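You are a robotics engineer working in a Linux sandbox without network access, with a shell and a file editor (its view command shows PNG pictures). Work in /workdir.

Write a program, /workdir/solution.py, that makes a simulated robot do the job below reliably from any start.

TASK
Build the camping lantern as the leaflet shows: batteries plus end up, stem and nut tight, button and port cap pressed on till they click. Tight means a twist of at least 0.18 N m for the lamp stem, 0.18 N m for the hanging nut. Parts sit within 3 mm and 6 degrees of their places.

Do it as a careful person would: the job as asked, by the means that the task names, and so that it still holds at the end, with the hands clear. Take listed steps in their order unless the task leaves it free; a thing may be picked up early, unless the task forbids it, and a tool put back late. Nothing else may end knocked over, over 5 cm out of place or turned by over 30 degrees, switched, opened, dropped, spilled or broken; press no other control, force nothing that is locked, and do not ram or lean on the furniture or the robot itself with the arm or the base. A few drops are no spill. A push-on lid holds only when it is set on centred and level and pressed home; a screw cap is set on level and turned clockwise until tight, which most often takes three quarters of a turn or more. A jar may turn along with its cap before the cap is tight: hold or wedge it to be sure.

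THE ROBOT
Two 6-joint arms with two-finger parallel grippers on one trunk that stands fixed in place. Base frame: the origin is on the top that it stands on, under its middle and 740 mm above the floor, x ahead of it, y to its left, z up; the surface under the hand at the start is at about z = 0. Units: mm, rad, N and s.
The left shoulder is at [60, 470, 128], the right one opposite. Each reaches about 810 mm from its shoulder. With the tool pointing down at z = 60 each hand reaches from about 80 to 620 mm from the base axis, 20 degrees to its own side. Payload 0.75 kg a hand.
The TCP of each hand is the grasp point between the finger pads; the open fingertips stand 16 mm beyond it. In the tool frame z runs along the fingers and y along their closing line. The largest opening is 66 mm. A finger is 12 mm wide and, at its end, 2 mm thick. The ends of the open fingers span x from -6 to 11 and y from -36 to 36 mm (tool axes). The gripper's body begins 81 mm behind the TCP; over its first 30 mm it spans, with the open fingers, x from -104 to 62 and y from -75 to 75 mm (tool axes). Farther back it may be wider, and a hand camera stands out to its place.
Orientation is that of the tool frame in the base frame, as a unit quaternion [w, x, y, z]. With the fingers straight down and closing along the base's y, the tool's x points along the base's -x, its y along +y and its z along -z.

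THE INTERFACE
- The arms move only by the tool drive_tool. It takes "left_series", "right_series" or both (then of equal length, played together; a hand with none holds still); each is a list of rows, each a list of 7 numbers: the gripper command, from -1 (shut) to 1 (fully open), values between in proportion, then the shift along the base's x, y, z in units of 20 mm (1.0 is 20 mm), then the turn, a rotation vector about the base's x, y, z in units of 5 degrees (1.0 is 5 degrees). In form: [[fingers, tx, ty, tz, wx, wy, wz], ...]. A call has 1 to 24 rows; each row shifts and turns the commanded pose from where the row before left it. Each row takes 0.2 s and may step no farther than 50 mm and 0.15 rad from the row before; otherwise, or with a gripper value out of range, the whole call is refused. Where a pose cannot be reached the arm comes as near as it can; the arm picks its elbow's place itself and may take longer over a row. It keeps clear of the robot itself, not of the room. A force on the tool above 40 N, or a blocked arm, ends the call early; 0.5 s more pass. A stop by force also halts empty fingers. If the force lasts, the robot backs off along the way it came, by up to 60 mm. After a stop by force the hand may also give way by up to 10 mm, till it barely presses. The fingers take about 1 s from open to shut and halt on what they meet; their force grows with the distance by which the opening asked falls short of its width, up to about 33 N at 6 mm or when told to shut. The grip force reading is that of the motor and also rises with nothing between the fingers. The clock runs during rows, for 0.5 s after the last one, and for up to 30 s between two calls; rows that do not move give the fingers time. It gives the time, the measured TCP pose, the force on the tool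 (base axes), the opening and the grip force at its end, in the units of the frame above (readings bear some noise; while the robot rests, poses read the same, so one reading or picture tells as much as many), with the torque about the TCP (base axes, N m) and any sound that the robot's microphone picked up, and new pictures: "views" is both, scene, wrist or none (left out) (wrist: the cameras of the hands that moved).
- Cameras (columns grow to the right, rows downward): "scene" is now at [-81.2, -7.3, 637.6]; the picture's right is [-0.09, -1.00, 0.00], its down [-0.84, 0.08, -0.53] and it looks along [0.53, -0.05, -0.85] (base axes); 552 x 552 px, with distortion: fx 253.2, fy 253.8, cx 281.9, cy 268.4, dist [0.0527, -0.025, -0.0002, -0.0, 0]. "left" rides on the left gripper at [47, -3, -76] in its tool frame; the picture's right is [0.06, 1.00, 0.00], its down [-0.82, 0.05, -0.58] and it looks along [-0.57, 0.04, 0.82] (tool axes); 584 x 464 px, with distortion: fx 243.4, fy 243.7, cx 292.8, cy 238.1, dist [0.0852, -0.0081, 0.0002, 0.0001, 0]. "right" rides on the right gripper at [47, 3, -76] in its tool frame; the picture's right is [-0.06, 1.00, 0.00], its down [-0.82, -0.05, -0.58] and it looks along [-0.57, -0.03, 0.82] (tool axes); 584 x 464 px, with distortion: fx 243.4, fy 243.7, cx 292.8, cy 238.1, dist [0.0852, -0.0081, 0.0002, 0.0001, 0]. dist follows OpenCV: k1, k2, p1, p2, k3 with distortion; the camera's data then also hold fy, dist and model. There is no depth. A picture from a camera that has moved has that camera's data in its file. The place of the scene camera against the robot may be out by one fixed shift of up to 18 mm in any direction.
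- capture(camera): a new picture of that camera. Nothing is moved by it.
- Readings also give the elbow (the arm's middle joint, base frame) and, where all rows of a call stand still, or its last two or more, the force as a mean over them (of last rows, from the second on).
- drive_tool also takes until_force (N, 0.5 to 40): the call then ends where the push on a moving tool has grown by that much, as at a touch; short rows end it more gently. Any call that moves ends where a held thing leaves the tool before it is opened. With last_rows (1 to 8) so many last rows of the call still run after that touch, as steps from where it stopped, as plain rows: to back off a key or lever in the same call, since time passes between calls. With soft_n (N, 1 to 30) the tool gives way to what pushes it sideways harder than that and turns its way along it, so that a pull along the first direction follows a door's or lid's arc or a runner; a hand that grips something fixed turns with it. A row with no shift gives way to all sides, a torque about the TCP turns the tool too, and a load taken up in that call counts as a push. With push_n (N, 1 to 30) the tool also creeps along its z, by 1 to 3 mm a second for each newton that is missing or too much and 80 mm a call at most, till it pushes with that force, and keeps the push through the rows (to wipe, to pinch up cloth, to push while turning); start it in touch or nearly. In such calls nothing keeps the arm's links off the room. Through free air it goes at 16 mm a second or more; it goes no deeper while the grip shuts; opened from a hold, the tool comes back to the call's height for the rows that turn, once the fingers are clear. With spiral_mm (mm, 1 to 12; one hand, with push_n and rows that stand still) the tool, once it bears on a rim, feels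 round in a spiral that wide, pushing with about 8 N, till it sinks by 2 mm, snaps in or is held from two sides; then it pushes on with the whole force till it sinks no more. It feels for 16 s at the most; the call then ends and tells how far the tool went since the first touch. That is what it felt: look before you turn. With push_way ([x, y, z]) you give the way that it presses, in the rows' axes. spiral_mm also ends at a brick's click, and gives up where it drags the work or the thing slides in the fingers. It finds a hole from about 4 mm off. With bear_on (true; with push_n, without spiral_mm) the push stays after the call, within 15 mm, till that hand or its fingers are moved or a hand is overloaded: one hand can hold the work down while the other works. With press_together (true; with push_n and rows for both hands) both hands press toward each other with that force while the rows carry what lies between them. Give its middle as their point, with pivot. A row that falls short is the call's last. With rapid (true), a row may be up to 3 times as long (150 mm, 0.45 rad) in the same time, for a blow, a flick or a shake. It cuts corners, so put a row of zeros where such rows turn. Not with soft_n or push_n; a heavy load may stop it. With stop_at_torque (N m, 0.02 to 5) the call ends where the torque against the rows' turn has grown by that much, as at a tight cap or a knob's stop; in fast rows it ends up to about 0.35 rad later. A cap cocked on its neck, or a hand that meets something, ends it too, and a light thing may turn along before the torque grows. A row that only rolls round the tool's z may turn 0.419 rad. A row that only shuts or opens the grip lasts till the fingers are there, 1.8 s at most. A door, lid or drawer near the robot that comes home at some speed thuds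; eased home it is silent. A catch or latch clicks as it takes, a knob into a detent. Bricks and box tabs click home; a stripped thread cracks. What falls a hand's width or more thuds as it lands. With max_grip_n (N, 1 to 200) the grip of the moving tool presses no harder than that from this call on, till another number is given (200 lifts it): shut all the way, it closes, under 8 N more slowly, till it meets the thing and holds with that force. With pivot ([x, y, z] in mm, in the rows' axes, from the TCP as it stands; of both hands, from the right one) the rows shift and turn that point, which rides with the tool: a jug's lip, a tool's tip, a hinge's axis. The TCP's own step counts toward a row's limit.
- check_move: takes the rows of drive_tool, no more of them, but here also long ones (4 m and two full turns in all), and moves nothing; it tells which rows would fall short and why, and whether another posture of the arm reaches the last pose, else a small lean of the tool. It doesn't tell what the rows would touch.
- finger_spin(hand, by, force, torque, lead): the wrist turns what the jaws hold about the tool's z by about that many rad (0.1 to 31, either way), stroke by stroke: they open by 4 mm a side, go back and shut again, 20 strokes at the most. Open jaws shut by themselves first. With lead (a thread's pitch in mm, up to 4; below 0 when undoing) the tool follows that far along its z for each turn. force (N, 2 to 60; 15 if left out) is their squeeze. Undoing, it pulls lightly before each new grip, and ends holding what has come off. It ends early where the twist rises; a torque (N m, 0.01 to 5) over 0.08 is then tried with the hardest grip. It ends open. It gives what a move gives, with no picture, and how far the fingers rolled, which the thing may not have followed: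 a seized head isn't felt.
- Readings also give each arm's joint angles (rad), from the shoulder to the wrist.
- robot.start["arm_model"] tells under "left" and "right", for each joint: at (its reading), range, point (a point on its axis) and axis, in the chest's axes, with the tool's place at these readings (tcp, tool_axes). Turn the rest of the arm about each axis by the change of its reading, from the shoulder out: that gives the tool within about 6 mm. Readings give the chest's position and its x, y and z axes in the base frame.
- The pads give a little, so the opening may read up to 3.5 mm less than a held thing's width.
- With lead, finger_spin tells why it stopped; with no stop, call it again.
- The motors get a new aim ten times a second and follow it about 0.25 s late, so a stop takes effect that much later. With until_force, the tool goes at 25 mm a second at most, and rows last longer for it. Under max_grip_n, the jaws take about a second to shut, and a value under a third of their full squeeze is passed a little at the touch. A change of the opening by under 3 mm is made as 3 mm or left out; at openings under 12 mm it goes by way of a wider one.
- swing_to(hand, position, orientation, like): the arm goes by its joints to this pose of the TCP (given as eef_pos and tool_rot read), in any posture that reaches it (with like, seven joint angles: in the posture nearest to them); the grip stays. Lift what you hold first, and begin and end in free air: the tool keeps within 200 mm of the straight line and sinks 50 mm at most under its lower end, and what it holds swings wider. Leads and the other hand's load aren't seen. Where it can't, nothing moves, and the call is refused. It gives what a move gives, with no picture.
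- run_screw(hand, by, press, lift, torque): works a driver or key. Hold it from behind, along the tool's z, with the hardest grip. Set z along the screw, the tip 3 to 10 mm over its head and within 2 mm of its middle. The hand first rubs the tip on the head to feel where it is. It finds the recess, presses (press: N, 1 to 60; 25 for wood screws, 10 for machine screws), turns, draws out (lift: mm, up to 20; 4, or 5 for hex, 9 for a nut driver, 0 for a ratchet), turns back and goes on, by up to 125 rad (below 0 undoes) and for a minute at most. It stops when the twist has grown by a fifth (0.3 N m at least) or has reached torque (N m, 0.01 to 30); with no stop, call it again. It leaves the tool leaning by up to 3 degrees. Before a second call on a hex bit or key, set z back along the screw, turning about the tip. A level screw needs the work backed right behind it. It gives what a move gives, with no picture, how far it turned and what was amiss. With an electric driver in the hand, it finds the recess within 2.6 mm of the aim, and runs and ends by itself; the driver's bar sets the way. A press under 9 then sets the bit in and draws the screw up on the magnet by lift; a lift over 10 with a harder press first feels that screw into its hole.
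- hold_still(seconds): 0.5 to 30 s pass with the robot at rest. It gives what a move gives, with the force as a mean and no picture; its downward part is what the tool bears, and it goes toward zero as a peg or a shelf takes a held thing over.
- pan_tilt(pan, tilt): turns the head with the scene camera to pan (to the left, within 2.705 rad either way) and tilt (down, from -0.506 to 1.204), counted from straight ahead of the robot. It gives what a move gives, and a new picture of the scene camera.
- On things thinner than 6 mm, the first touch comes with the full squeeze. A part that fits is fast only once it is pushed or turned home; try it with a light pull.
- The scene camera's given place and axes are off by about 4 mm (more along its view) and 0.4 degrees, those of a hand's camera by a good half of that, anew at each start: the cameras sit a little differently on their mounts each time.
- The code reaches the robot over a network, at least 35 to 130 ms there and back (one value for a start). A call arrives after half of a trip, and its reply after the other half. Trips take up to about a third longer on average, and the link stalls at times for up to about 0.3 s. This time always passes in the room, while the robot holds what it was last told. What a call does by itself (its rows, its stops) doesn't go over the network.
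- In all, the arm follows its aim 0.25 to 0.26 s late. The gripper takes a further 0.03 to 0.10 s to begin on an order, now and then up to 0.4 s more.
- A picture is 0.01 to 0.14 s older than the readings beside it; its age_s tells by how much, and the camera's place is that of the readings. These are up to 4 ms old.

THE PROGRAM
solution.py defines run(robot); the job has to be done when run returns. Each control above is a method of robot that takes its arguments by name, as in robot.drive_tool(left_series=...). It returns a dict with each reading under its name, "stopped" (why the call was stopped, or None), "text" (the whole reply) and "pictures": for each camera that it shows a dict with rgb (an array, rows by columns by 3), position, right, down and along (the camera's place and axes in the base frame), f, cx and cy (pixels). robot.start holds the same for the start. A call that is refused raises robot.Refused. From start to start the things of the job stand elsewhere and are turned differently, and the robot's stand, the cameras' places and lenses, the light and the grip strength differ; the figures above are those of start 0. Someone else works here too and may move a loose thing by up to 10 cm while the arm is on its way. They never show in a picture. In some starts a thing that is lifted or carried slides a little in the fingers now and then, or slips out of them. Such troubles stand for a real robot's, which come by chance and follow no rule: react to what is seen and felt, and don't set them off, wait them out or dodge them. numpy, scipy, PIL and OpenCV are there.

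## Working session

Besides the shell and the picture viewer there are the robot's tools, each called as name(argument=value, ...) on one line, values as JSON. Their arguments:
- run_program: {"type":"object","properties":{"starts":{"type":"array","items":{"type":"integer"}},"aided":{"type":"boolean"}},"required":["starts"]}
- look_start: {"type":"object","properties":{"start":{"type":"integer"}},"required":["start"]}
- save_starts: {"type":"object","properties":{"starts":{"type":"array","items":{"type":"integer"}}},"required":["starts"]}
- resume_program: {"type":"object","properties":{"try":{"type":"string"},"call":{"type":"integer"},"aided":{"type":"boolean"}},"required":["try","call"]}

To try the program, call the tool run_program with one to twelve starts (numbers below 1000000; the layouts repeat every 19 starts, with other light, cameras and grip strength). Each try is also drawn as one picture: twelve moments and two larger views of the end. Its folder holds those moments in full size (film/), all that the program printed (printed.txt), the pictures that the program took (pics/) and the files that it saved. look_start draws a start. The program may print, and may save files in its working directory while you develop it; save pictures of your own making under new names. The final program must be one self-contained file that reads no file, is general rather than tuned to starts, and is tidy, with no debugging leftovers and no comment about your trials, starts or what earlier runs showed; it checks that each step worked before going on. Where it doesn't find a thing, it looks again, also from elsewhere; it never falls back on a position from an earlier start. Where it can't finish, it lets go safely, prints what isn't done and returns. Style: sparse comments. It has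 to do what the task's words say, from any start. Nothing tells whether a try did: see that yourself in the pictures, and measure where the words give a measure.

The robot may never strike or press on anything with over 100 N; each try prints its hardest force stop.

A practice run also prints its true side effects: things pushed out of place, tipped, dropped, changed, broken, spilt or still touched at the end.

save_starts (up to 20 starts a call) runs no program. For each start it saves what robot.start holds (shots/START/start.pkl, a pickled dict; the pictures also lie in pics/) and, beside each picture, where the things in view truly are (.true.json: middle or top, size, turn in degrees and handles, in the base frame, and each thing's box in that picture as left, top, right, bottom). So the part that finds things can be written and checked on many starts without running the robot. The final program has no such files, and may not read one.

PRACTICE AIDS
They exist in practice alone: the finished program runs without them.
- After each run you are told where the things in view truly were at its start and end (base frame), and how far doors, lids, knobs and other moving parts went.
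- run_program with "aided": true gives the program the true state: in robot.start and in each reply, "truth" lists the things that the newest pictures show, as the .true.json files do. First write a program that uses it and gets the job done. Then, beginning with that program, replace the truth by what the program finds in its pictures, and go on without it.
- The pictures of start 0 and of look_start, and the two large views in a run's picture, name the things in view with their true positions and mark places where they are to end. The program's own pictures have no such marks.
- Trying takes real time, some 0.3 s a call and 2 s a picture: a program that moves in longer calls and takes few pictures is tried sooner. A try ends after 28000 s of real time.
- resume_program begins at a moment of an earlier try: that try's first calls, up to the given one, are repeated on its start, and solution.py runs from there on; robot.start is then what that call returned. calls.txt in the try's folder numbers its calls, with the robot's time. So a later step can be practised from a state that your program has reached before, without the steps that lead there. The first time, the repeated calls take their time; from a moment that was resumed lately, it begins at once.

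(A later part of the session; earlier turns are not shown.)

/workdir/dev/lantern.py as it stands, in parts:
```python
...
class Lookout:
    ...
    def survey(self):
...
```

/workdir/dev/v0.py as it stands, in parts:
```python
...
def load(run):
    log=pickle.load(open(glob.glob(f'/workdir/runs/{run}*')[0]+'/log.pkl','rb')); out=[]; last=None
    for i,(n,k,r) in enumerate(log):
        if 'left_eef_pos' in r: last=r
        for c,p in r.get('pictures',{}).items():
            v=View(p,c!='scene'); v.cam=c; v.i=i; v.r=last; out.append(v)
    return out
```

```bash
cd /workdir; cat src/c_vision.py src/d_world.py
```

```text
# ---------------------------------------------------------------- pictures

def ramp(value, zero, one):
    return np.clip((value - zero) / (one - zero), 0, 1)


class View:
    """A picture with the camera that took it. Colours are judged against the wood of the table."""

    def __init__(self, picture, camera):
        self.camera = camera
        self.f = np.array([picture['f'], picture.get('fy', picture['f'])])
        self.centre = np.array([picture['cx'], picture['cy']])
        self.dist = np.array(picture.get('dist', np.zeros(5)), float)
        self.rgb = cv2.GaussianBlur(picture['rgb'].astype(np.float32), (0, 0), 0.6)
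        self.usable = np.zeros(self.rgb.shape[:2], np.uint8)
        self.usable[3:-3, 3:-3] = 1
        light = np.log(self.rgb + 8)
        warmth, tint = light[..., 0] - light[..., 2], light[..., 0] - light[..., 1]
        wood = (abs(warmth - 0.55) < 0.2) & (abs(tint - 0.22) < 0.1) & (self.rgb[..., 0] > 80)
        if wood.mean() > 0.04:
            camera.wood = np.median(self.rgb[wood], 0)
        r, g, b = cv2.split(self.rgb * (WOOD / camera.wood).astype(np.float32))
        self.feature = cv2.merge([(r + g + b) / 3, 1.3 * (r - g), 1.3 * ((r + g) / 2 - b)])
        self.slope = [cv2.Sobel(self.feature, -1, 1 - i, i) / 8 for i in (0, 1)]
        blue, green = np.log((b + 8) / (r + 8)), np.log((g + 8) / (r + 8))
        bright = np.maximum(np.maximum(r, g), b)
        lit = ramp(bright, 25, 45)
        plain = lit * ramp(green, 0.2, 0.1) * ramp(blue, 0.35, 0.2)
        self.colour = {
            'green': lit * ramp(green, 0.1, 0.3) * ramp(green - blue, 0.1, 0.3),
            'blue': lit * ramp(blue, 0.2, 0.5) * ramp(blue - green, 0.05, 0.2),
            'red': lit * ramp(green, -0.4, -0.6),
            'yellow': ramp(bright, 50, 80) * ramp(green - blue, 0.7, 1.0),
            'brown': lit * ramp(blue, -0.72, -0.88) * ramp(green, -0.65, -0.5) * ramp(green - blue, 1.15, 0.9),
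            'wood': lit * ramp(abs(blue + 0.58), 0.25, 0.15) * ramp(abs(green + 0.22), 0.15, 0.08),
            'black': ramp(bright, 75, 45),
            'grey': plain * ramp(blue, -0.35, -0.2),
            'white': plain * ramp(blue, -0.48, -0.36) * ramp(bright, 70, 110),
            'pale': plain * ramp(blue, -0.52, -0.42) * ramp(blue, -0.1, -0.25)}

    def pixels(self, local):
        p = local[..., :2] / np.maximum(local[..., 2:], 1)
        rr = np.minimum((p * p).sum(-1, keepdims=True), 3)
        k1, k2, p1, p2, k3 = self.dist
        p = p * (1 + rr * (k1 + rr * (k2 + rr * k3))) + 2 * p[..., :1] * p[..., 1:] * (p1, p2) \
            + (rr + 2 * p * p) * (p2, p1)
        return p * self.f + self.centre

    def project(self, points):
        return self.pixels(carry(inv(self.camera.pose()), points))

    def on_plane(self, uv, z):
        """Where the rays through these pixels reach height z; nan if they don't."""
        K = np.array([[self.f[0], 0, self.centre[0]], [0, self.f[1], self.centre[1]], [0, 0, 1]])
        p = cv2.undistortPoints(np.array(uv, float).reshape(-1, 1, 2), K, self.dist)[:, 0]
        T = self.camera.pose()
        d = np.c_[p, np.ones(len(p))] @ T[:3, :3].T
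        s = (z - T[2, 3]) / d[:, 2:]
        return T[:3, 3] + d * np.where(s > 0, s, np.nan)

    def sample(self, image, uv):
        uv = np.atleast_2d(uv).astype(np.float32)
        uv = uv if uv.ndim == 3 else uv[None]
        return cv2.remap(image, uv[..., 0], uv[..., 1], cv2.INTER_LINEAR, borderMode=cv2.BORDER_CONSTANT)

    def shows(self, points):
        local = carry(inv(self.camera.pose()), points)
        u, v = self.pixels(local).round().astype(int).clip(0, np.array(self.usable.shape[::-1]) - 1).T
        return (local[:, 2] > 15) & (norm(local[:, :2], axis=1) < 1.6 * local[:, 2]) & (self.usable[v, u] > 0)

    def cover(self, points, grow, mask=None):
        """Rule out the part of the picture within the hull of these points."""
        local = carry(inv(self.camera.pose()), points)
        local = local[local[:, 2] > 5]
        if len(local) > 2:
            hull = cv2.convexHull(self.pixels(local).clip(-3000, 3000).round().astype(np.int32))
            mask = self.usable if mask is None else mask
            cv2.fillConvexPoly(mask, hull, 0)
            cv2.polylines(mask, [hull], True, 0, 2 * grow + 1)

    def trace(self, points, tangents):
        """Pixels and pixel normals of a curve."""
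        uv = self.project(points)
        d = unit(self.project(points + 0.1 * tangents) - uv)
        return uv, np.c_[d[:, 1], -d[:, 0]]

    def motion(self, points, normals):
        """How far each point's pixel moves along its normal for a twist of the points."""
        T = self.camera.pose()
        local = carry(inv(T), points)
        uv = self.pixels(local)
        d = np.array([((self.pixels(local + 0.01 * a) - uv) * normals).sum(1) for a in T[:3, :3]]).T / 0.01
        return np.c_[d, np.cross(points, d)]

    def edges(self, uv, normals, reach, from_dark=False):
        """The best edge within reach along each normal, and a weight for it."""
        offsets = np.arange(-reach - 1.5, reach + 1.6, 0.5)
        line = uv[:, None] + normals[:, None] * offsets[:, None]
        along = normals[:, None, ::-1] * (1.2, -1.2)
        f = sum(self.sample(self.feature, line + k * along) for k in (-1, 0, 1)) / 3
        step = (f[:, 4:] - f[:, :-4]) / 2
        g = step[..., 0] * (f[:, :-4, 0] < 80) if from_dark else norm(step, axis=2)
        mid, offsets = g[:, 1:-1].clip(0), offsets[3:-3]
        merit = (mid >= g[:, :-2]) * (mid > g[:, 2:]) * mid / (mid + 15) * np.exp(-0.8 * (offsets / reach) ** 2)
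        i, j = np.arange(len(uv)), merit.argmax(1)
        a, b, c = g[i, j], g[i, j + 1], g[i, j + 2]
        found = offsets[j] + 0.25 * np.clip((a - c) / np.minimum(a - 2 * b + c, -1e-6), -1, 1)
        return uv + normals * found[:, None], (merit.max(1) > 0) * b * b / (b * b + 36)

    def match(self, uv, normals, skin, reach):
        """The shift of an outline and its coloured points that suits the picture best, and its score."""
        best, stride = np.zeros(2), max(1, reach // 10)
        uv, normals = uv[::1 + len(uv) // 120], normals[::1 + len(uv) // 120, None]
        for reach, stride in ((reach, stride), (stride, 0.5)):
            steps = np.arange(-(reach // stride), reach // stride + 1) * stride
            shifts = best + grid(steps, steps, [0])[:, :2]
            gu, gv = (self.sample(s, uv[:, None] + shifts) for s in self.slope)
            across = norm(gu * normals[..., :1] + gv * normals[..., 1:], axis=2)
            along = norm(gu * normals[..., 1:] - gv * normals[..., :1], axis=2)
            sharp = np.maximum(across - along, 0)
            score = (sharp / (sharp + 5)).mean(0)
            if skin:
                score = (score + np.vstack([self.sample(self.colour[name], p[:, None] + shifts)
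                                            for name, p in skin.items()]).mean(0)) / 2
            best = shifts[score.argmax()]
        return best, score.max()


WOOD = np.array([165.0, 131, 88])


# ---------------------------------------------------------------- estimation

ON_TABLE = np.array([1, 1, 0, 0, 0, 0.0])


class Filter:
    """Mean and covariance of all the small corrections."""

    def __init__(self):
        self.x, self.P = np.zeros(0), np.zeros((0, 0))

    def add(self, sigma):
        index = len(self.x) + np.arange(len(sigma))
        self.x, self.P = np.pad(self.x, (0, len(sigma))), np.pad(self.P, (0, len(sigma)))
        self.reset(index, sigma)
        return index

    def reset(self, index, sigma):
        self.x[index] = self.P[index] = self.P[:, index] = 0
        self.loosen(index, sigma)

    def loosen(self, index, sigma):
        self.P[index, index] += np.square(sigma)

    def fade(self, index, sigma, keep):
        self.x[index] *= keep
        self.P[index] *= keep
        self.P[:, index] *= keep
        self.loosen(index, sigma * np.sqrt(1 - keep ** 2))


class Node:
    """A frame that rides on a parent frame (or stands in the room), with an estimated correction."""

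    def __init__(self, state, parent=None, local=np.eye(4), sigma=np.zeros(6)):
        self.state, self.index = state, state.add(sigma)
        self.put(parent, local, sigma)

    def put(self, parent, local, sigma, pivot=None):
        """Start afresh; sigma is along and about the parent's axes through the pivot."""
        self.parent, self.local = parent, local
        self.pivot = frame(local[:3, 3] if pivot is None else pivot)
        self.state.reset(self.index, sigma)

    def relative(self):
        return self.pivot @ nudge(self.state.x[self.index]) @ shifted(self.local, -self.pivot[:3, 3])

    def pose(self):
        return self.parent.pose() @ self.relative() if self.parent else self.relative()

    def gain(self):
        """The twist of this frame for a change of each state."""
        G = self.parent.gain() if self.parent else np.zeros((6, len(self.state.x)))
        pivot = shifted(self.pivot, self.state.x[self.index[:3]])
        G[:, self.index] += adjoint(self.parent.pose() @ pivot if self.parent else pivot)
        return G

    @property
    def at(self):
        return self.pose()[:3, 3]


class Camera(Node):
    wood = WOOD


class Thing(Node):
    def __init__(self, state, kind):
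        super().__init__(state)
        self.kind, self.shape, self.known = kind, SHAPES[kind], False

    @property
    def middle(self):
        return carry(self.pose(), self.shape.middle)


def camera_frame(picture):
    u, _, vt = np.linalg.svd(np.array([picture['right'], picture['down'], picture['along']], float).T)
    return frame(picture['position'], u @ vt)


class World:
    """The things on the table, and how pictures tell where they are."""

    def __init__(self):
        self.state = Filter()
        self.things = []

    def add(self, kind):
        self.things.append(Thing(self.state, kind))
        return self.things[-1]

    def visible(self, view, thing, T, local):
        """Which of the thing's own points the view shows when the thing is at T."""
        points, eye = carry(T, local), view.camera.at
        keep = view.shows(points) & ~thing.shape.hides(local, carry(inv(T), eye), -0.3)
        middle = carry(T, thing.shape.middle)
        for other in self.things:
            if other.known and other is not thing and keep.any():
                d = other.middle - eye
                aside = norm(d - unit(middle - eye) * np.clip(d @ unit(middle - eye), 0, norm(middle - eye)))
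                if aside < other.shape.span + thing.shape.span:
                    back = inv(other.pose())
                    keep &= ~other.shape.hides(carry(back, points), carry(back, eye), -0.3)
        return keep

    def outline(self, view, thing, T):
        eye = carry(inv(T), view.camera.at)
        spacing = np.clip(thing.shape.span / 8, 1, 4 * norm(eye - thing.shape.middle) / view.f[0])
        points, tangents = thing.shape.outline(eye, spacing)
        keep = self.visible(view, thing, T, points)
        return points[keep], tangents[keep]

    def skin(self, view, thing, T):
        seen = {name: p[self.visible(view, thing, T, p)] for name, p in thing.shape.skin.items()}
        return {name: view.project(carry(T, p)) for name, p in seen.items() if len(p)}

    def fit(self, view, thing, within=45):
        """Refine the estimate by the thing's outline. True if it is seen, False if not, None if out of sight."""
        state, start = self.state, self.state.x.copy()
        G = thing.gain() - view.camera.gain()
        S = G @ state.P @ G.T
        for turn, reach in enumerate((5, 4, 3, 2.5, 2)):
            T = thing.pose()
            if turn in (0, 2):
                local, tangents = self.outline(view, thing, T)
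                if len(local) < 14:
                    state.x = start
                    return None
            uv, normals = view.trace(carry(T, local), tangents @ T[:3, :3].T)
            if turn == 0:
                J = view.motion(carry(T, local), normals)
                doubt = 3 * np.sqrt(((J @ S) * J).sum(1).max())
                if doubt > 4:
                    uv = uv + view.match(uv, normals, self.skin(view, thing, T), int(min(doubt, within)))[0]
                reach = np.clip(doubt, 2.5, reach)
            target, weight = view.edges(uv, normals, reach)
            for _ in range(2):
                points = carry(thing.pose(), local)
                miss = ((target - view.project(points)) * normals).sum(1)
                spread = ((target - uv) * normals).sum(1) if turn == 0 else miss
                J = view.motion(points, normals)
                Jw = J.T * weight / (1 + (spread / (0.3 * reach)) ** 2) / 1.2 ** 2
                blend = inv(np.eye(6) + Jw @ J @ S)
                pull = blend @ Jw @ (miss + J @ G @ (state.x - start))
                state.x = start + state.P @ G.T @ pull
        thing.support = np.mean(weight * (abs(miss) < 1.2))
        skin = self.skin(view, thing, thing.pose())
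        colours = np.concatenate([view.sample(view.colour[name], p)[0] for name, p in skin.items()] + [[1]])
        thing.colour, thing.surprise = colours.mean(), pull @ S @ pull
        if thing.support < (0.3 if thing.shape.belly else 0.45) or thing.colour < 0.4 or thing.surprise > 40:
            state.x = start
            return False
        PG = state.P @ G.T
        state.P = state.P - PG @ blend @ Jw @ J @ PG.T
        state.P = (state.P + state.P.T) / 2
        return True

    def prospects(self, view, thing, rest):
        """Places on the table where the thing's colour shows and no other thing accounts for it."""
        colour, patch = next(iter(thing.shape.skin.items()))
        free = view.usable.copy()
        for other in self.things:
            if other.known and other is not thing and not other.shape.belly:
                view.cover(carry(other.pose(), other.shape.cloud), 1, free)
        spots = TABLE + Z * carry(rest, patch)[:, 2].mean()
        uv, shown = view.project(spots), view.shows(spots.reshape(-1, 3)).reshape(spots.shape[:2])
        amount = view.sample(view.colour[colour] * free, uv) * shown
        if thing.kind == 'leaflet':
            amount[4:] *= view.sample(view.colour['wood'], uv)[:-4]
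            amount = cv2.blur(amount, (100, 15))
        else:
            size = np.clip(thing.shape.span * 0.75, 6, 45) / 4
            around = cv2.GaussianBlur(view.sample(view.colour[colour], uv), (0, 0), 2.5 * size)
            amount = cv2.GaussianBlur(amount, (0, 0), size) - around
        peak = (amount == cv2.dilate(amount, np.ones((7, 7)))) & (amount > 0.02)
        return spots[peak][np.argsort(-amount[peak])]

    def rate(self, view, thing, T):
        """How well the thing near T suits the picture, and the pose that suits best."""
        local, tangents = self.outline(view, thing, T)
        skin = self.skin(view, thing, T)
        if len(local) < 14 or not skin:
            return 0, T
        middle = carry(T, [next(iter(thing.shape.skin.values())).mean(0)])
        reach = (6 + 0.3 * thing.shape.span) * view.f[0] / norm(middle - view.camera.at)
        shift, score = view.match(*view.trace(carry(T, local), tangents @ T[:3, :3].T), skin, int(min(reach, 30)) + 2)
        if thing.kind != 'leaflet':
            hull = cv2.convexHull(view.project(carry(T, thing.shape.cloud)).astype(np.float32))[:, 0] + shift
            around = hull + 4 * unit(hull - hull.mean(0))
            score -= 0.5 * view.sample(view.colour[next(iter(thing.shape.skin))], around).mean()
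        moved = view.on_plane(view.project(middle) + shift, middle[0, 2]) - middle
        return (score, shifted(T, moved[0])) if np.isfinite(moved).all() else (0, T)

    def search(self, view, thing, rests, near=None, within=np.inf):
        """Look for the thing on the table, resting in one of the given ways."""
        before = thing.parent, thing.local, thing.pivot, self.state.x.copy(), self.state.P.copy()
        patch = next(iter(thing.shape.skin.values())).mean(0)
        spots = [p for p in self.prospects(view, thing, rests[0]) if near is None or norm((p - near)[:2]) < within]
        rated = [self.rate(view, thing, shifted(rest, (spot - carry(rest, patch)) * (1, 1, 0)))
                 for spot in spots[:5 if len(rests) > 1 else 10] for rest in rests]
        for thing.score, T in sorted(rated, key=lambda r: -r[0])[:3]:
            if thing.score > 0.4:
                thing.put(None, T, np.array([30, 30, 0, 0, 0, 0.2 * (len(rests) > 1)]), carry(T, thing.shape.middle))
                if self.fit(view, thing, within=3):
                    thing.known = True
                    return True
        thing.parent, thing.local, thing.pivot, self.state.x, self.state.P = before
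        return False


TABLE = grid(np.arange(-100, 680, 4), np.arange(-680, 680, 4), [0]).reshape(-1, 340, 3)


def standing(kind):
    """The ways in which a thing of this kind can stand on the table."""
    if kind == 'leaflet':
        return [frame(R=rot(Z * yaw * DEG) @ rot(Y * 35 * DEG)) for yaw in range(-36, 37, 4)]
    return [upright(0, 0, 0, yaw * DEG) for yaw in range(0, 360, {'base': 15, 'rack': 8}.get(kind, 360))]


def lying(kind):
    r = SHAPES[kind].radius
    return [frame(Z * r, rot(Z * yaw * DEG) @ rot(Y * PI / 2)) for yaw in range(0, 360, 20)]
```

```bash
cd /workdir; cat src/e_arm.py src/f_job.py; cat build.py; cat dev/devjob.py; cat solution.py; cat dev/dbg.py
```

```text
# ---------------------------------------------------------------- arms

SLACK = np.array([0.15, 0.25, 0.25, 0.25, 0.3, 0.25]) * DEG
FINGER_EDGES = [((-4.08, 0.8, 8.24), (-23.22, 6.12, -44.62)), ((7.6, 0.07, 15.94), (2.22, -0.02, 15.76)),
                ((16.87, 20.51, -25.96), (9.66, 4.68, 10.17))]
FINGER_HULL = np.array([(-4, 0.8, 8), (2, 0, 16), (7.6, 0, 16), (9.7, 4.7, 10), (-32, 8, -68), (-32, 40, -68),
                        (22, 31, -50), (22, 8, -58)])
MIRROR = np.array([1, -1, 1])
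FINGER_BOXES = np.array([(-5, 10, 0, 6, 6, 16), (-10, 14, 1, 13, -8, 6), (-17, 18, 2, 21, -27, -8),
                         (-27, 23, 4, 32, -81, -27)], float).reshape(-1, 3, 2)
HAND_BOXES = np.array([(-22, 18, -76, 76, -108, -81), (-45, 15, -22, 22, -140, -85), (-130, -45, -25, 25, -140, -85),
                       (15, 62, -14, 14, -102, -72), (-42, 42, -42, 42, -235, -140)], float).reshape(-1, 3, 2)
FIXTURES = [hoops((52, 0), (52, 20), (52, 40)), np.vstack([hoops((34, z)) - X * z / 3 for z in range(0, 400, 20)])] + [
    hoops(*circles) + (x, y, 0) for y in (-470, 470)
    for x, *circles in ((60, (110, 0), (110, 15)), (60, (75, 40), (75, 70), (75, 100)), (-80, (65, 0), (65, 75)))]
PLAY = np.array([0.25, 0.75, 0.45, 0.25, 0.25, 0.25]) * DEG  # how far friction makes each joint trail its aim
PAD = np.array([2.5, 0, 8])  # the middle of a grip in the tool frame


def hand_boxes(width):
    finger = FINGER_BOXES + Y[:, None] * width / 2
    return np.vstack([finger, np.sort(finger * MIRROR[:, None]), HAND_BOXES])


class Limb(Node):
    """Where an arm's tool truly is: the read joint angles plus lasting and passing errors."""

    def __init__(self, state, name, start):
        self.state, self.name, self.q = state, name, None
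        self.shoulder = np.array([60, 470 if name == 'left' else -470, 128.0])
        self.offset, self.slack = state.add(np.full(6, 2 * DEG)), state.add(SLACK)
        self.read(start)
        lens = inv(self.reading) @ camera_frame(start['pictures'][name])
        self.camera = Camera(state, self, lens, np.array([2.5, 2.5, 2.5, 0.3 * DEG, 0.3 * DEG, 0.3 * DEG]))

    def read(self, reply):
        w, x, y, z = reply[self.name + '_tool_rot']
        self.reading = frame(reply[self.name + '_eef_pos'], Rotation.from_quat([x, y, z, w]).as_matrix())
        q = inverse(self.shoulder, self.reading, strict=False)
        if self.q is not None:
            self.state.fade(self.slack, SLACK, np.exp(-norm(q - self.q) / 2))
        self.q, self.width = q, reply[self.name + '_width']

    @property
    def error(self):
        return self.state.x[self.offset] + self.state.x[self.slack]

    def pose(self):
        return forward(self.shoulder, self.q + self.error)[0]

    def gain(self):
        _, axes, points = forward(self.shoulder, self.q + self.error)
        G = np.zeros((6, len(self.state.x)))
        G[:, self.offset] = G[:, self.slack] = np.hstack([np.cross(points, axes), axes]).T
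        return G

    def pieces(self):
        """Point sets whose hulls make up the arm."""
        tool, _, joints = forward(self.shoulder, self.q + self.error)
        ball = corners((-28, 28) * 3)
        links = [np.vstack([a + (b - a) * f + ball for f in (t, t + 0.25)])
                 for a, b in (joints[1:3], joints[2:4]) for t in (0, 0.25, 0.5, 0.75)]
        return links + [carry(tool, corners(box)) for box in hand_boxes(self.width)]

    def mask(self, view):
        if view.camera is self.camera:
            finger = FINGER_HULL + Y * self.width / 2
            for points in (finger, finger * MIRROR):
                view.cover(carry(self.pose(), points), 3)
        else:
            for points in self.pieces():
                view.cover(points, 2)

    def fit_fingers(self, view):
        """Find how the camera sits on the hand from the edges of the open fingers."""
        p, t = (np.vstack(v)[::2] for v in zip(*[segment(a, b) for a, b in FINGER_EDGES]))
        p = p + Y * self.width / 2
        points = carry(self.pose(), np.vstack([p, p * MIRROR]))
        tangents = np.vstack([t, -t * MIRROR]) @ self.pose()[:3, :3].T
        state, start = self.state, self.state.x.copy()
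        G = self.gain() - self.camera.gain()
        S = G @ state.P @ G.T
        for reach in (20, 16, 12, 9, 6, 4, 3, 3):
            uv, normals = view.trace(points, tangents)
            target, weight = view.edges(uv, -normals, reach, from_dark=True)
            miss, J = ((target - uv) * normals).sum(1), view.motion(points, normals)
            Jw = J.T * weight * view.shows(points) / (1 + (miss / (0.25 * reach)) ** 2)
            blend = inv(np.eye(6) + Jw @ J @ S)
            state.x = start + state.P @ G.T @ blend @ Jw @ (miss + J @ G @ (state.x - start))
        good = np.mean((weight * (abs(miss) < 1))[view.shows(points)]) > 0.6
        if good:
            state.P = state.P - state.P @ G.T @ blend @ Jw @ J @ G @ state.P
        else:
            state.x = start
        return good


def between(A, B, f):
    return frame(A[:3, 3] + f * (B[:3, 3] - A[:3, 3]), rot(f * rotvec(B[:3, :3] @ A[:3, :3].T)) @ A[:3, :3])


def apart(A, B):
    return norm(B[:3, 3] - A[:3, 3]), norm(rotvec(B[:3, :3] @ A[:3, :3].T))


def tool_at(point, azimuth, pitch=0):
    R = heading(azimuth, pitch)
    return frame(point - R @ PAD, R)


class Arm(Limb):
    """An arm that moves to true poses, round whatever stands in its way."""

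    def __init__(self, job, name):
        super().__init__(job.world.state, name, job.robot.start)
        self.job, self.lag, self.jaws, self.load = job, np.zeros(6), 1.0, None

    def joints(self, T):
        return inverse(self.shoulder, T)

    def outward(self, point):
        return bearing(point - self.shoulder)

    def drive(self, path, rest=1, **options):
        """Take the joints through these readings, aiming past each by what friction holds back."""
        q, aim, rows = self.q, forward(self.shoulder, self.q + self.lag)[0], []
        start, start_lag = self.q, self.lag
        for goal in path:
            self.lag = np.where(abs(goal - q) > 0.01 * DEG, PLAY * np.sign(goal - q), self.lag)
            q, last, aim = goal, aim, forward(self.shoulder, goal + self.lag)[0]
            distance, angle = apart(last, aim)
            n = int(max(distance / 48, angle / 0.145)) + 1
            step = np.r_[(aim - last)[:3, 3] / 20, rotvec(aim[:3, :3] @ last[:3, :3].T) / (5 * DEG)] / n
            rows += [[self.jaws, *step.tolist()]] * n
        rows += [[self.jaws] + [0] * 6] * rest
        for i in range(0, len(rows), 24):
            reply = self.job.call('drive_tool', **{self.name + '_series': rows[i:i + 24]}, **options)
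            if reply['stopped']:
                self.lag = np.clip(start_lag + self.q - start, -PLAY, PLAY)
                return reply
        self.lag = np.clip(self.lag + q - self.q, -PLAY, PLAY)
        return reply

    def line(self, T, step=20, **options):
        """Move straight to a true tool pose."""
        start = self.pose()
        distance, angle = apart(start, T)
        n = int(max(distance, angle * 250) / step) + 1
        return self.drive([inverse(self.shoulder, between(start, T, (i + 1) / n), False) - self.error
                           for i in range(n)], **options)

    def settle(self, T, point=PAD, within=0.5):
        """Correct until the given point of the tool is where T puts it."""
        for _ in range(4):
            miss = carry(T, point) - carry(self.pose(), point)
            if norm(miss * (1, 1, 0.4)) < within and apart(self.pose(), T)[1] < 0.8 * DEG:
                break
            self.line(T)

    def set_jaws(self, width, force=200):
        self.jaws = float(np.clip(width / 33 - 1, -1, 1))
        return self.drive([], rest=4 if force > 8 else 9, max_grip_n=force)

    def obstacles(self, ignore=()):
        clouds = [carry(t.pose(), t.shape.cloud) for t in self.job.world.things
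                  if t.known and t is not self.load and t not in ignore]
        other = [p for arm in self.job.arms if arm is not self for p in arm.pieces()]
        return np.vstack(clouds + FIXTURES + other + [self.job.wall()])

    def clearance(self, q, cloud, width, laden=False):
        """The least gap between the arm at true joint angles q and the cloud or the table."""
        tool, _, joints = forward(self.shoulder, q)
        boxes = hand_boxes(width)
        local = carry(inv(tool), cloud)
        local = local[norm(local + 70 * Z, axis=1) < 230][:, None]
        gaps = [norm(np.maximum(boxes[..., 0] - local, local - boxes[..., 1]).clip(0), axis=2).min(initial=60)]
        lowest = np.minimum(boxes[..., 0] * tool[2, :3], boxes[..., 1] * tool[2, :3]).sum(1) + tool[2, 3]
        gaps.append(lowest[8:].min() - 5)
        high = cloud[cloud[:, 2] > 105]
        for a, b in (joints[1:3], joints[2:4]):
            along = np.clip((high - a) @ (b - a) / 300 ** 2, 0, 1)[:, None]
            gaps.append(norm(high - a - along * (b - a), axis=1).min() - 35)
        if laden and self.load:
            shape, T = self.load.shape, tool @ self.load.relative()
            x, y, z = carry(inv(T), cloud).T
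            gaps.append(np.hypot((np.hypot(x, y) - shape.radius).clip(0), np.maximum(-z, z - shape.height).clip(0)).min())
            gaps.append(carry(T, shape.cloud)[:, 2].min())
        return min(gaps)

    def sweep(self, *stops):
        """Joint angles at short steps along straight lines in joint space."""
        path = []
        for a, b in zip(stops, stops[1:]):
            n = int(max(norm((b - a)[:3] * (500, 500, 400)) / 30, abs(b - a).max() / 0.11)) + 1
            path += [a + (b - a) * (i + 1) / n for i in range(n)]
        return path

    def raised(self, q, height):
        """The posture with the tool at this height, drawn in as far as the reach demands."""
        T = forward(self.shoulder, q)[0]
        for inward in range(0, 300, 20):
            up = self.joints(shifted(T, Z * max(height - T[2, 3], 0) - level(q[0]) * inward))
            if up is not None:
                return up
        return q

    def travel(self, T):
        """Move to a pose in free air."""
        start, goal, cloud = self.q + self.error, self.joints(T), self.obstacles()
        if goal is None:
            raise Trouble('a pose is out of reach')

        def gap(q):
            return self.clearance(q, cloud, self.width, True)
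        wanted = min(25, 0.8 * gap(start), 0.8 * gap(goal))
        heights = (0, 120, 170, 220, 270, 320, 370)
        plans = [(self.raised(start, h), self.raised(goal, h)) for h in heights]
        random = np.random.default_rng(0)
        plans += [(a, np.clip((a + b) / 2 + random.normal(0, 1, 6) * (0.3, 0.3, 0.3, 0, 0.2, 0.7), JOINT_MIN, JOINT_MAX), b)
                  for _ in range(8) for a, b in plans[1:]]
        best, chosen = 2, None
        for stops in plans:
            path, least = self.sweep(start, *stops, goal), np.inf
            for q in path:
                least = min(least, gap(q))
                if least <= best:
                    break
            if least > best:
                best, chosen = least, path
            if best >= wanted and chosen:
                break
        if chosen is None:
            raise Trouble('no free way for the ' + self.name + ' arm')
        reply = self.drive([q - self.error for q in chosen])
        if apart(self.pose(), T)[0] > 30:
            raise Trouble(f"the {self.name} arm stopped short ({reply['stopped']})")
        return reply


# ---------------------------------------------------------------- looking

KINDS = ['leaflet', 'base', 'hood', 'cover', 'rack', 'stem', 'reflector', 'diffuser', *['battery'] * 4, 'seal',
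         'nut', 'button', 'cap', 'globe', *['rod'] * 4]


class Lookout:
    """The robot with its cameras, and what it knows of the table."""

    def __init__(self, robot):
        self.robot, self.world = robot, World()
        self.arms = [Arm(self, name) for name in ('left', 'right')]
        self.scene = Camera(self.world.state, None, camera_frame(robot.start['pictures']['scene']),
                            np.array([10, 10, 10, 0.5 * DEG, 0.5 * DEG, 0.5 * DEG]))
        self.things = [self.world.add(kind) for kind in KINDS]
        self.base, self.rack = self.one('base'), self.one('rack')

    def every(self, kind):
        return [t for t in self.things if t.kind == kind]

    def one(self, kind):
        return self.every(kind)[0]

    def other(self, arm):
        return self.arms[arm is self.arms[0]]

    def wall(self):
        leaflet = self.one('leaflet')
        return grid([leaflet.at[0] + 170 if leaflet.known else 680], range(-700, 700, 30), range(0, 450, 30))

    def call(self, name, **arguments):
        reply = getattr(self.robot, name)(**arguments)
        if 'left_eef_pos' in reply:
            for arm in self.arms:
                arm.read(reply)
        return reply

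    def picture(self, arm=None):
        """A new view from an arm's camera or from the scene camera."""
        name = arm.name if arm else 'scene'
        view = View(self.call('capture', camera=name)['pictures'][name], arm.camera if arm else self.scene)
        for a in self.arms:
            a.mask(view)
        if not arm:
            for points in FIXTURES:
                view.cover(points, 3)
        return view

    def turn_head(self, pan, tilt):
        T = camera_frame(self.call('pan_tilt', pan=pan, tilt=tilt)['pictures']['scene'])
        self.scene.local, self.scene.pivot = T, frame(T[:3, 3])
        self.world.state.loosen(self.scene.index, np.array([2, 2, 2, 0.2 * DEG, 0.2 * DEG, 0.2 * DEG]))

    def park(self, arm):
        side = np.sign(arm.shoulder[1])
        arm.travel(tool_at(arm.shoulder * (1, 1, 0) + (250, 30 * side, 290), 0.12 * side))

    def look(self, arm=None, first=None):
        """Take a picture and follow every thing in it. Returns the view and, by thing, whether it was seen."""
        view, seen = self.picture(arm), {}
        for thing in sorted(self.things, key=lambda t: t is not first):
            if thing.known and (not arm or norm(thing.middle - arm.camera.at) < 420):
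                seen[thing] = self.world.fit(view, thing)
        return view, seen

    def find(self, view, thing, near=None, within=np.inf):
        if thing.kind in ('stem', 'rod') and not thing.known and self.rack.known:
            x, y = SOCKETS[self.every('rod').index(thing)] if thing.kind == 'rod' else (0, 0)
            tilt = 0.015 * (thing.kind == 'rod')
            thing.put(self.rack, upright(x, y, 8), np.array([1.5, 1.5, 0, tilt, tilt, 0]))
            thing.known = True
            return True
        ways = [standing(thing.kind)] + [lying(thing.kind)] * (thing.kind == 'nut')
        return bool(thing.shape.skin) and any(self.world.search(view, thing, w, near, within) for w in ways[::-1])

    def survey(self):
        for arm in self.arms:
            arm.fit_fingers(View(self.robot.start['pictures'][arm.name], arm.camera))
            arm.line(shifted(arm.pose(), Z * max(0, 270 - arm.at[2])))
            self.park(arm)
        self.turn_head(0, 1.08)
        view = self.picture()
        for thing in self.things:
            self.find(view, thing)
        return view


import glob
src=''.join(open(f).read() for f in sorted(glob.glob('/workdir/src/*.py'))).rstrip()+'\n'
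open('/workdir/dev/lantern.py','w').write(src)
print(src.count('\n'),'lines')
from dbg import *
import time
class Tap:
    def __init__(s,robot): s.r=robot; s.start=robot.start; s.log=[('start',{},robot.start)]; s.Refused=robot.Refused
    def __getattr__(s,n):
        def f(**k):
            r=getattr(s.r,n)(**k); s.log.append((n,k,r)); return r
        return f
    def save(s): pickle.dump(s.log,open('log.pkl','wb'))
def show(seen): return ' '.join(f"{'' if ok else '!'}{t.kind[:4]}:{t.support:.2f},{t.colour:.1f},{t.surprise:.0f}" for t,ok in seen.items() if ok is not None)
import sys; sys.path.insert(0,'/workdir/dev')
from devjob import *
def run(robot):
    tap=Tap(robot)
    try:
        j=Lookout(tap); v=j.survey()
        print([t.kind for t in j.things if not t.known])
        cv2.imwrite('survey.png',overlay(j.world,v,2,flip=False))
    finally: tap.save()
import sys,glob,pickle,json
from lantern import *
np.set_printoptions(suppress=True,linewidth=220,precision=2)
def loadlog(run): return pickle.load(open(glob.glob(f'/workdir/runs/{run}*')[0]+'/log.pkl','rb'))
def overlay(world,view,z=2,things=None,flip=True,mask=True):
    im=np.clip(view.rgb[...,::-1],0,255).astype(np.uint8).copy()
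    if mask: im[view.usable==0]=(im[view.usable==0]*.7+(50,0,0)).astype(np.uint8)
    im=cv2.resize(im,None,fx=z,fy=z,interpolation=cv2.INTER_CUBIC)
    for t in (things or world.things):
        if t.known:
            p,_=world.outline(view,t,t.pose())
            for u in view.project(carry(t.pose(),p)): cv2.circle(im,tuple(np.round(((u+.5)*z-.5)*8).astype(int)),6,(255,0,255),-1,cv2.LINE_AA,3)
    return np.ascontiguousarray(im[::-1,::-1]) if flip else im
def tile(ims,cols,f='/workdir/v/z.png'):
    h=max(i.shape[0] for i in ims); w=max(i.shape[1] for i in ims)
    ims=[cv2.copyMakeBorder(i,0,h-i.shape[0],0,w-i.shape[1],0) for i in ims]
    while len(ims)%cols: ims.append(ims[0]*0)
    cv2.imwrite(f,np.vstack([np.hstack(ims[i:i+cols]) for i in range(0,len(ims),cols)]))
def zoom(world,view,t,size=440,pad=1.15,dots=True):
    uv=view.project(carry(t.pose(),t.shape.cloud)); c=(uv.max(0)+uv.min(0))/2; h=(uv.max(0)-uv.min(0)).max()/2*pad+3; z=size/2/h
    s=1 if view.camera.parent is None else -1
    M=np.array([[s*z,0,size/2-s*z*c[0]],[0,s*z,size/2-s*z*c[1]]])
    im=cv2.warpAffine((255*(np.clip(view.rgb[...,::-1],0,255)/255)**.8).astype(np.uint8),M,(size,size),flags=cv2.INTER_CUBIC)
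    if dots:
        p,_=world.outline(view,t,t.pose())
        for u in view.project(carry(t.pose(),p))@M[:,:2].T+M[:,2]: cv2.circle(im,tuple(np.round(u*8).astype(int)),8,(255,0,255),-1,cv2.LINE_AA,3)
    return im
```

View /workdir/start0/pics/000_scene.png

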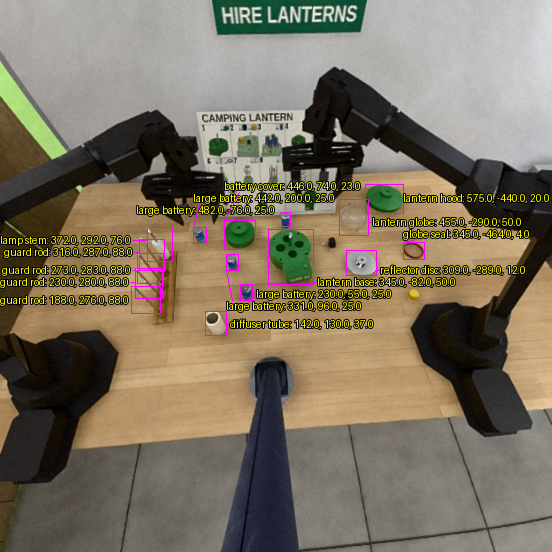

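```bash
cd /workdir; ls -la runs/007_start0 runs/007_start3 runs/006_start2 runs/004_start0; ls /tmp/*.py; ls shots/0 shots/0/pics; python -c "
import json;d=json.load(open('shots/0/pics/000_scene.true.json'));print(json.dumps(d)[:1500])"; df -h /workdir | tail -1
```

```text
runs/004_start0:
total 38096
drwxr-xr-x  2 agent agent     4096 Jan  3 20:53 .
drwxr-xr-x 17 agent agent     4096 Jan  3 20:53 ..
-rw-r--r--  1 agent agent     2092 Jan  1  1970 calls.txt
-rw-r--r--  1 agent agent  1060747 Jan  1  1970 film.png
-rw-r--r--  1 agent agent 37920630 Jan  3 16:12 log.pkl
-rw-r--r--  1 agent agent     8979 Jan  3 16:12 printed.txt
-rw-r--r--  1 agent agent     2814 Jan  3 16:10 solution.py

runs/006_start2:
total 24192
drwxr-xr-x  2 agent agent     4096 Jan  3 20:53 .
drwxr-xr-x 17 agent agent     4096 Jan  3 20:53 ..
-rw-r--r--  1 agent agent      797 Jan  1  1970 calls.txt
-rw-r--r--  1 agent agent   989289 Jan  1  1970 film.png
-rw-r--r--  1 agent agent 23758924 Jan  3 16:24 log.pkl
-rw-r--r--  1 agent agent     1593 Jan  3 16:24 printed.txt
-rw-r--r--  1 agent agent     1185 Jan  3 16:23 solution.py

runs/007_start0:
total 6264
drwxr-xr-x  2 agent agent    4096 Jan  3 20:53 .
drwxr-xr-x 17 agent agent    4096 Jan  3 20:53 ..
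-rw-r--r--  1 agent agent     132 Jan  1  1970 calls.txt
-rw-r--r--  1 agent agent  762313 Jan  1  1970 film.png
-rw-r--r--  1 agent agent 4389472 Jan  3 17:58 log.pkl
-rw-r--r--  1 agent agent      12 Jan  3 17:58 printed.txt
-rw-r--r--  1 agent agent     295 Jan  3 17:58 solution.py
-rw-r--r--  1 agent agent 1233436 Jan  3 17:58 survey.png

runs/007_start3:
total 6292
drwxr-xr-x  2 agent agent    4096 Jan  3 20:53 .
drwxr-xr-x 17 agent agent    4096 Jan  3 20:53 ..
-rw-r--r--  1 agent agent     132 Jan  1  1970 calls.txt
-rw-r--r--  1 agent agent  737588 Jan  1  1970 film.png
-rw-r--r--  1 agent agent 4389524 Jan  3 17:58 log.pkl
-rw-r--r--  1 agent agent      24 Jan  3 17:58 printed.txt
-rw-r--r--  1 agent agent     295 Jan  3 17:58 solution.py
-rw-r--r--  1 agent agent 1287362 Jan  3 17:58 survey.png
/tmp/b2.py
/tmp/ba.py
/tmp/ba2.py
/tmp/bl.py
/tmp/c1.py
/tmp/crop.py
/tmp/fg.py
/tmp/fg2.py
/tmp/fr.py
/tmp/km.py
/tmp/km2.py
/tmp/m.py
/tmp/r4.py
/tmp/rect.py
/tmp/reg.py
/tmp/s.py
/tmp/t.py
/tmp/t1.py
/tmp/z.py
shots/0:
pics
start.pkl

shots/0/pics:
000_left.json
000_left.png
000_left.true.json
000_right.json
000_right.png
000_right.true.json
000_scene.json
000_scene.png
000_scene.true.json
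{"time_s": 0.0, "things": [{"name": "lantern base", "centre": [345.0, -82.0, 50.0], "size": [128.0, 168.0, 100.0], "yaw": -79.0, "tilt": 0, "foot_top_z": [0.0, 100.0], "box": [268, 229, 313, 284]}, {"name": "large battery", "centre": [230.0, 55.0, 25.0], "size": [26.0, 26.0, 50.0], "yaw": -58.0, "tilt": 0, "foot_top_z": [0.0, 51.0], "box": [240, 284, 252, 300]}, {"name": "guard rod", "centre": [188.0, 276.0, 88.0], "size": [6.0, 6.0, 160.0], "yaw": -85.0, "tilt": 0, "foot_top_z": [8.0, 168.0], "box": [131, 286, 160, 313]}, {"name": "large battery", "centre": [482.0, -76.0, 25.0], "size": [26.0, 26.0, 50.0], "yaw": 81.0, "tilt": 0, "foot_top_z": [0.0, 51.0], "box": [281, 212, 290, 229]}, {"name": "guard rod", "centre": [230.0, 280.0, 88.0], "size": [6.0, 6.0, 160.0], "yaw": -85.0, "tilt": 0, "foot_top_z": [8.0, 168.0], "box": [135, 268, 162, 298]}, {"name": "large battery", "centre": [442.0, 200.0, 25.0], "size": [26.0, 26.0, 50.0], "yaw": 167.0, "tilt": 0, "foot_top_z": [0.0, 51.0], "box": [193, 227, 206, 243]}, {"name": "guard rod", "centre": [273.0, 283.0, 88.0], "size": [6.0, 6.0, 160.0], "yaw": -85.0, "tilt": 0, "foot_top_z": [8.0, 168.0], "box": [137, 253, 163, 283]}, {"name": "large battery", "centre": [331.0, 96.0, 25.0], "size": [26.0, 26.0, 50.0], "yaw": -145.0, "tilt": 0, "foot_top_z": [0.0, 51.0], "box": [226, 254, 238, 270]}, {"name": "guard rod", "centre": [316.0, 287.0, 88.0], "size": [6.0, 6.0, 160.0], "yaw": -85.0, "tilt": 0, "foot_top_z": [8.0, 168.0], "box":
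/dev/vda        252G  1.6G   80G   2% /
```

```bash
cd /workdir; ls -t v | head -40; cat > /tmp/sv.py <<'E'
import cv2,numpy as np,sys
ims=[cv2.imread(f'/workdir/runs/007_start{i}/survey.png')[160:760,:] for i in map(int,sys.argv[1:])]
cv2.imwrite('/workdir/v/z.png',np.vstack(ims))
E
python /tmp/sv.py 3 2
```

```text
z.png
sheet.png
z2.png
s1.png
l007.png
l006.png
l003.png
l002.png
all2.png
all1.png
all0.png
```

View /workdir/v/z.png

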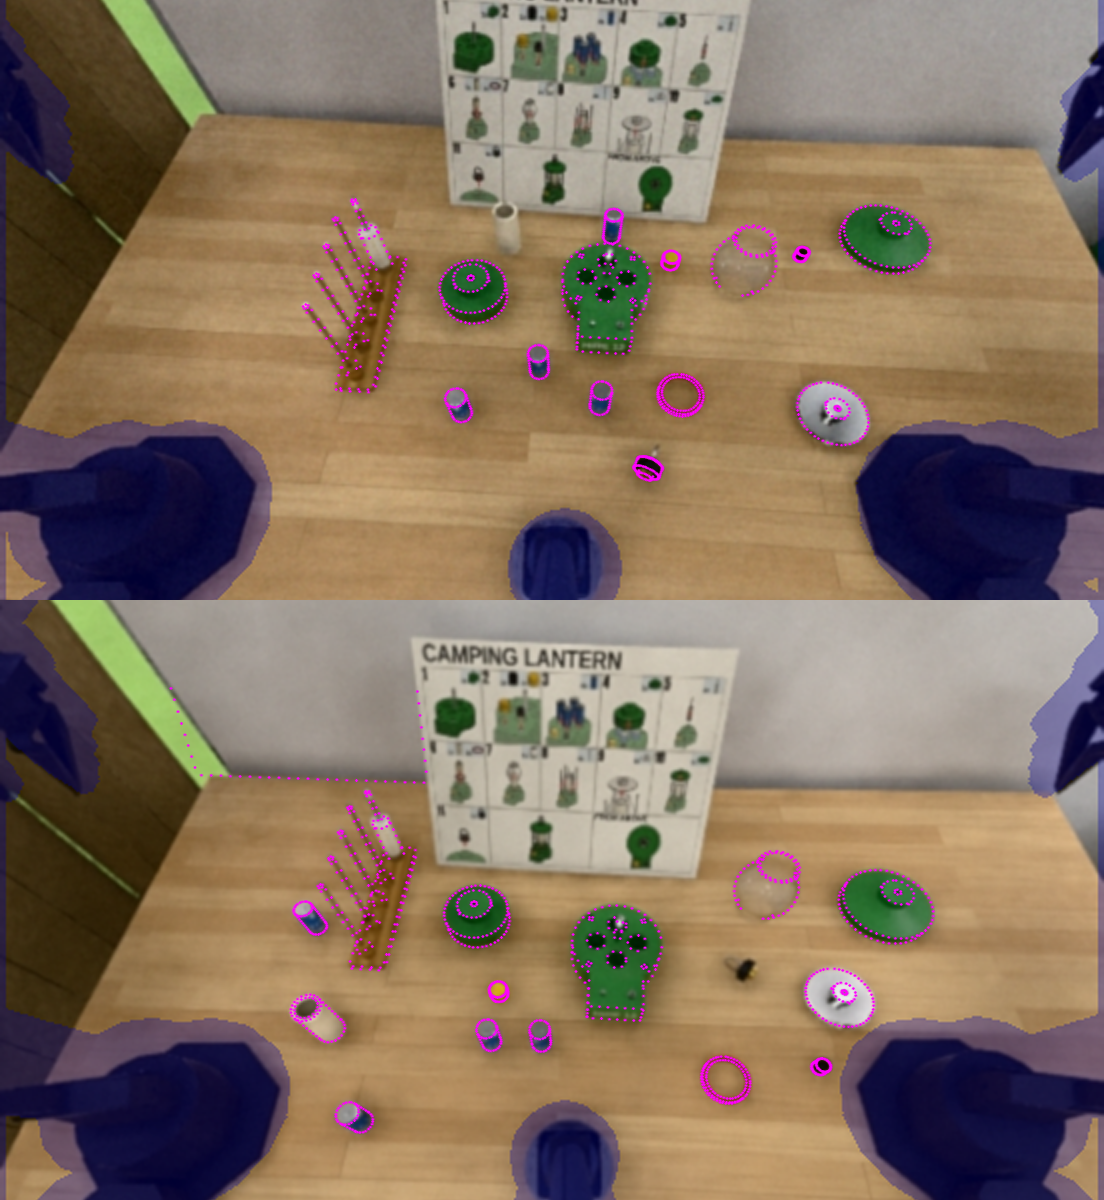

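```bash
cd /workdir; python -c "
import cv2
for n in ['l002','l003','l006','l007']: print(n,cv2.imread(f'v/{n}.png').shape)"; python - <<'E'
import json,numpy as np
for s in range(19):
    d=json.load(open(f'/workdir/shots/{s}/pics/000_scene.true.json'))['things']
    o={}
    for t in d: o.setdefault(t['name'].split()[-1][:4],[]).append(tuple(int(v) for v in t['centre'][:2]))
    o['rod']=[o['rod'][0]]
    print(s,int(d[0]['yaw']),' '.join(k+':'+';'.join(f'{a},{b}' for a,b in v) for k,v in o.items()))
E
```

```text
l002 (1160, 1460, 3)
l003 (1160, 1460, 3)
l006 (1160, 1460, 3)
l007 (1160, 1460, 3)
0 -79 base:345,-82 batt:230,55;482,-76;442,200;331,96 rod:188,276 cove:446,74 tube:142,130 seal:345,-464 glob:455,-290 disc:309,-289 hood:575,-440 stem:372,292
1 -43 base:188,-11 batt:328,-215;122,197;290,272;348,287 rod:320,348 cove:393,185 tube:106,257 seal:443,-160 glob:572,-185 disc:372,-8 hood:597,-352 stem:502,382
2 -94 base:276,-69 batt:162,103;349,379;58,258;160,36 rod:298,291 cove:360,136 tube:181,322 seal:109,-204 glob:380,-292 disc:223,-376 hood:379,-485 stem:482,279
3 -94 base:371,-70 batt:205,-56;197,127;261,25;505,-87 rod:250,272 cove:387,123 tube:486,77 seal:222,-167 glob:403,-266 disc:192,-359 hood:492,-513 stem:434,263
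4 -94 base:232,-30 batt:345,-108;366,413;417,225;185,169 rod:228,303 cove:286,120 tube:441,410 seal:-25,-219 glob:461,-298 disc:227,-300 hood:429,-449 stem:413,296
5 -93 base:386,32 batt:523,226;375,475;485,-87;136,250 rod:419,409 cove:417,191 tube:223,172 seal:294,-195 glob:534,-234 disc:414,-180 hood:447,-384 stem:596,357
6 114 base:376,-88 batt:130,182;276,90;202,263;465,373 rod:302,244 cove:436,96 tube:273,166 seal:291,-285 glob:503,-266 disc:228,-409 hood:552,-445 stem:487,230
7 79 base:341,-94 batt:382,63;244,242;230,35;425,231 rod:287,349 cove:91,148 tube:331,442 seal:188,-94 glob:537,-239 disc:227,-499 hood:566,-395 stem:468,312
8 30 base:218,-64 batt:335,142;421,-12;171,132;494,284 rod:215,266 cove:274,403 tube:397,94 seal:195,-286 glob:538,-253 disc:321,-296 hood:473,-426 stem:400,269
9 -82 base:295,1 batt:148,82;445,133;308,124;397,515 rod:240,296 cove:47,226 tube:176,177 seal:221,-366 glob:118,-166 disc:256,-229 hood:532,-238 stem:416,238
10 -108 base:307,-18 batt:133,95;206,371;346,420;229,-137 rod:218,299 cove:355,178 tube:112,275 seal:78,-239 glob:385,-198 disc:265,-240 hood:491,-358 stem:402,285
11 -92 base:276,39 batt:103,78;360,132;90,211;171,190 rod:235,314 cove:360,217 tube:312,525 seal:357,-179 glob:488,-241 disc:218,-136 hood:305,-424 stem:419,324
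12 -94 base:304,72 batt:300,296;362,504;213,551;142,216 rod:262,421 cove:417,246 tube:425,339 seal:104,-50 glob:435,-148 disc:300,-85 hood:360,-291 stem:447,409
13 -175 base:411,9 batt:199,99;291,440;240,230;294,205 rod:275,296 cove:432,189 tube:121,299 seal:288,-82 glob:496,-427 disc:400,-212 hood:277,-385 stem:460,309
14 -83 base:286,9 batt:401,-91;336,-116;355,266;154,85 rod:317,355 cove:376,165 tube:137,241 seal:237,133 glob:473,-180 disc:346,-219 hood:581,-324 stem:500,382
15 -177 base:304,111 batt:101,65;444,117;166,70;490,435 rod:189,404 cove:299,285 tube:187,147 seal:309,-125 glob:444,-77 disc:158,-221 hood:540,-244 stem:373,423
16 -82 base:283,62 batt:400,188;226,422;113,200;344,364 rod:308,424 cove:291,224 tube:201,515 seal:123,-78 glob:262,-334 disc:362,-116 hood:447,-277 stem:492,445
17 -90 base:336,-120 batt:151,327;198,193;446,154;404,13 rod:263,248 cove:305,122 tube:157,-36 seal:170,-345 glob:407,-332 disc:273,-425 hood:581,-409 stem:448,241
18 -80 base:327,-6 batt:325,-144;587,415;453,304;340,272 rod:281,393 cove:356,164 tube:152,294 seal:139,-194 glob:244,-397 disc:351,-228 hood:521,-370 stem:466,406
```

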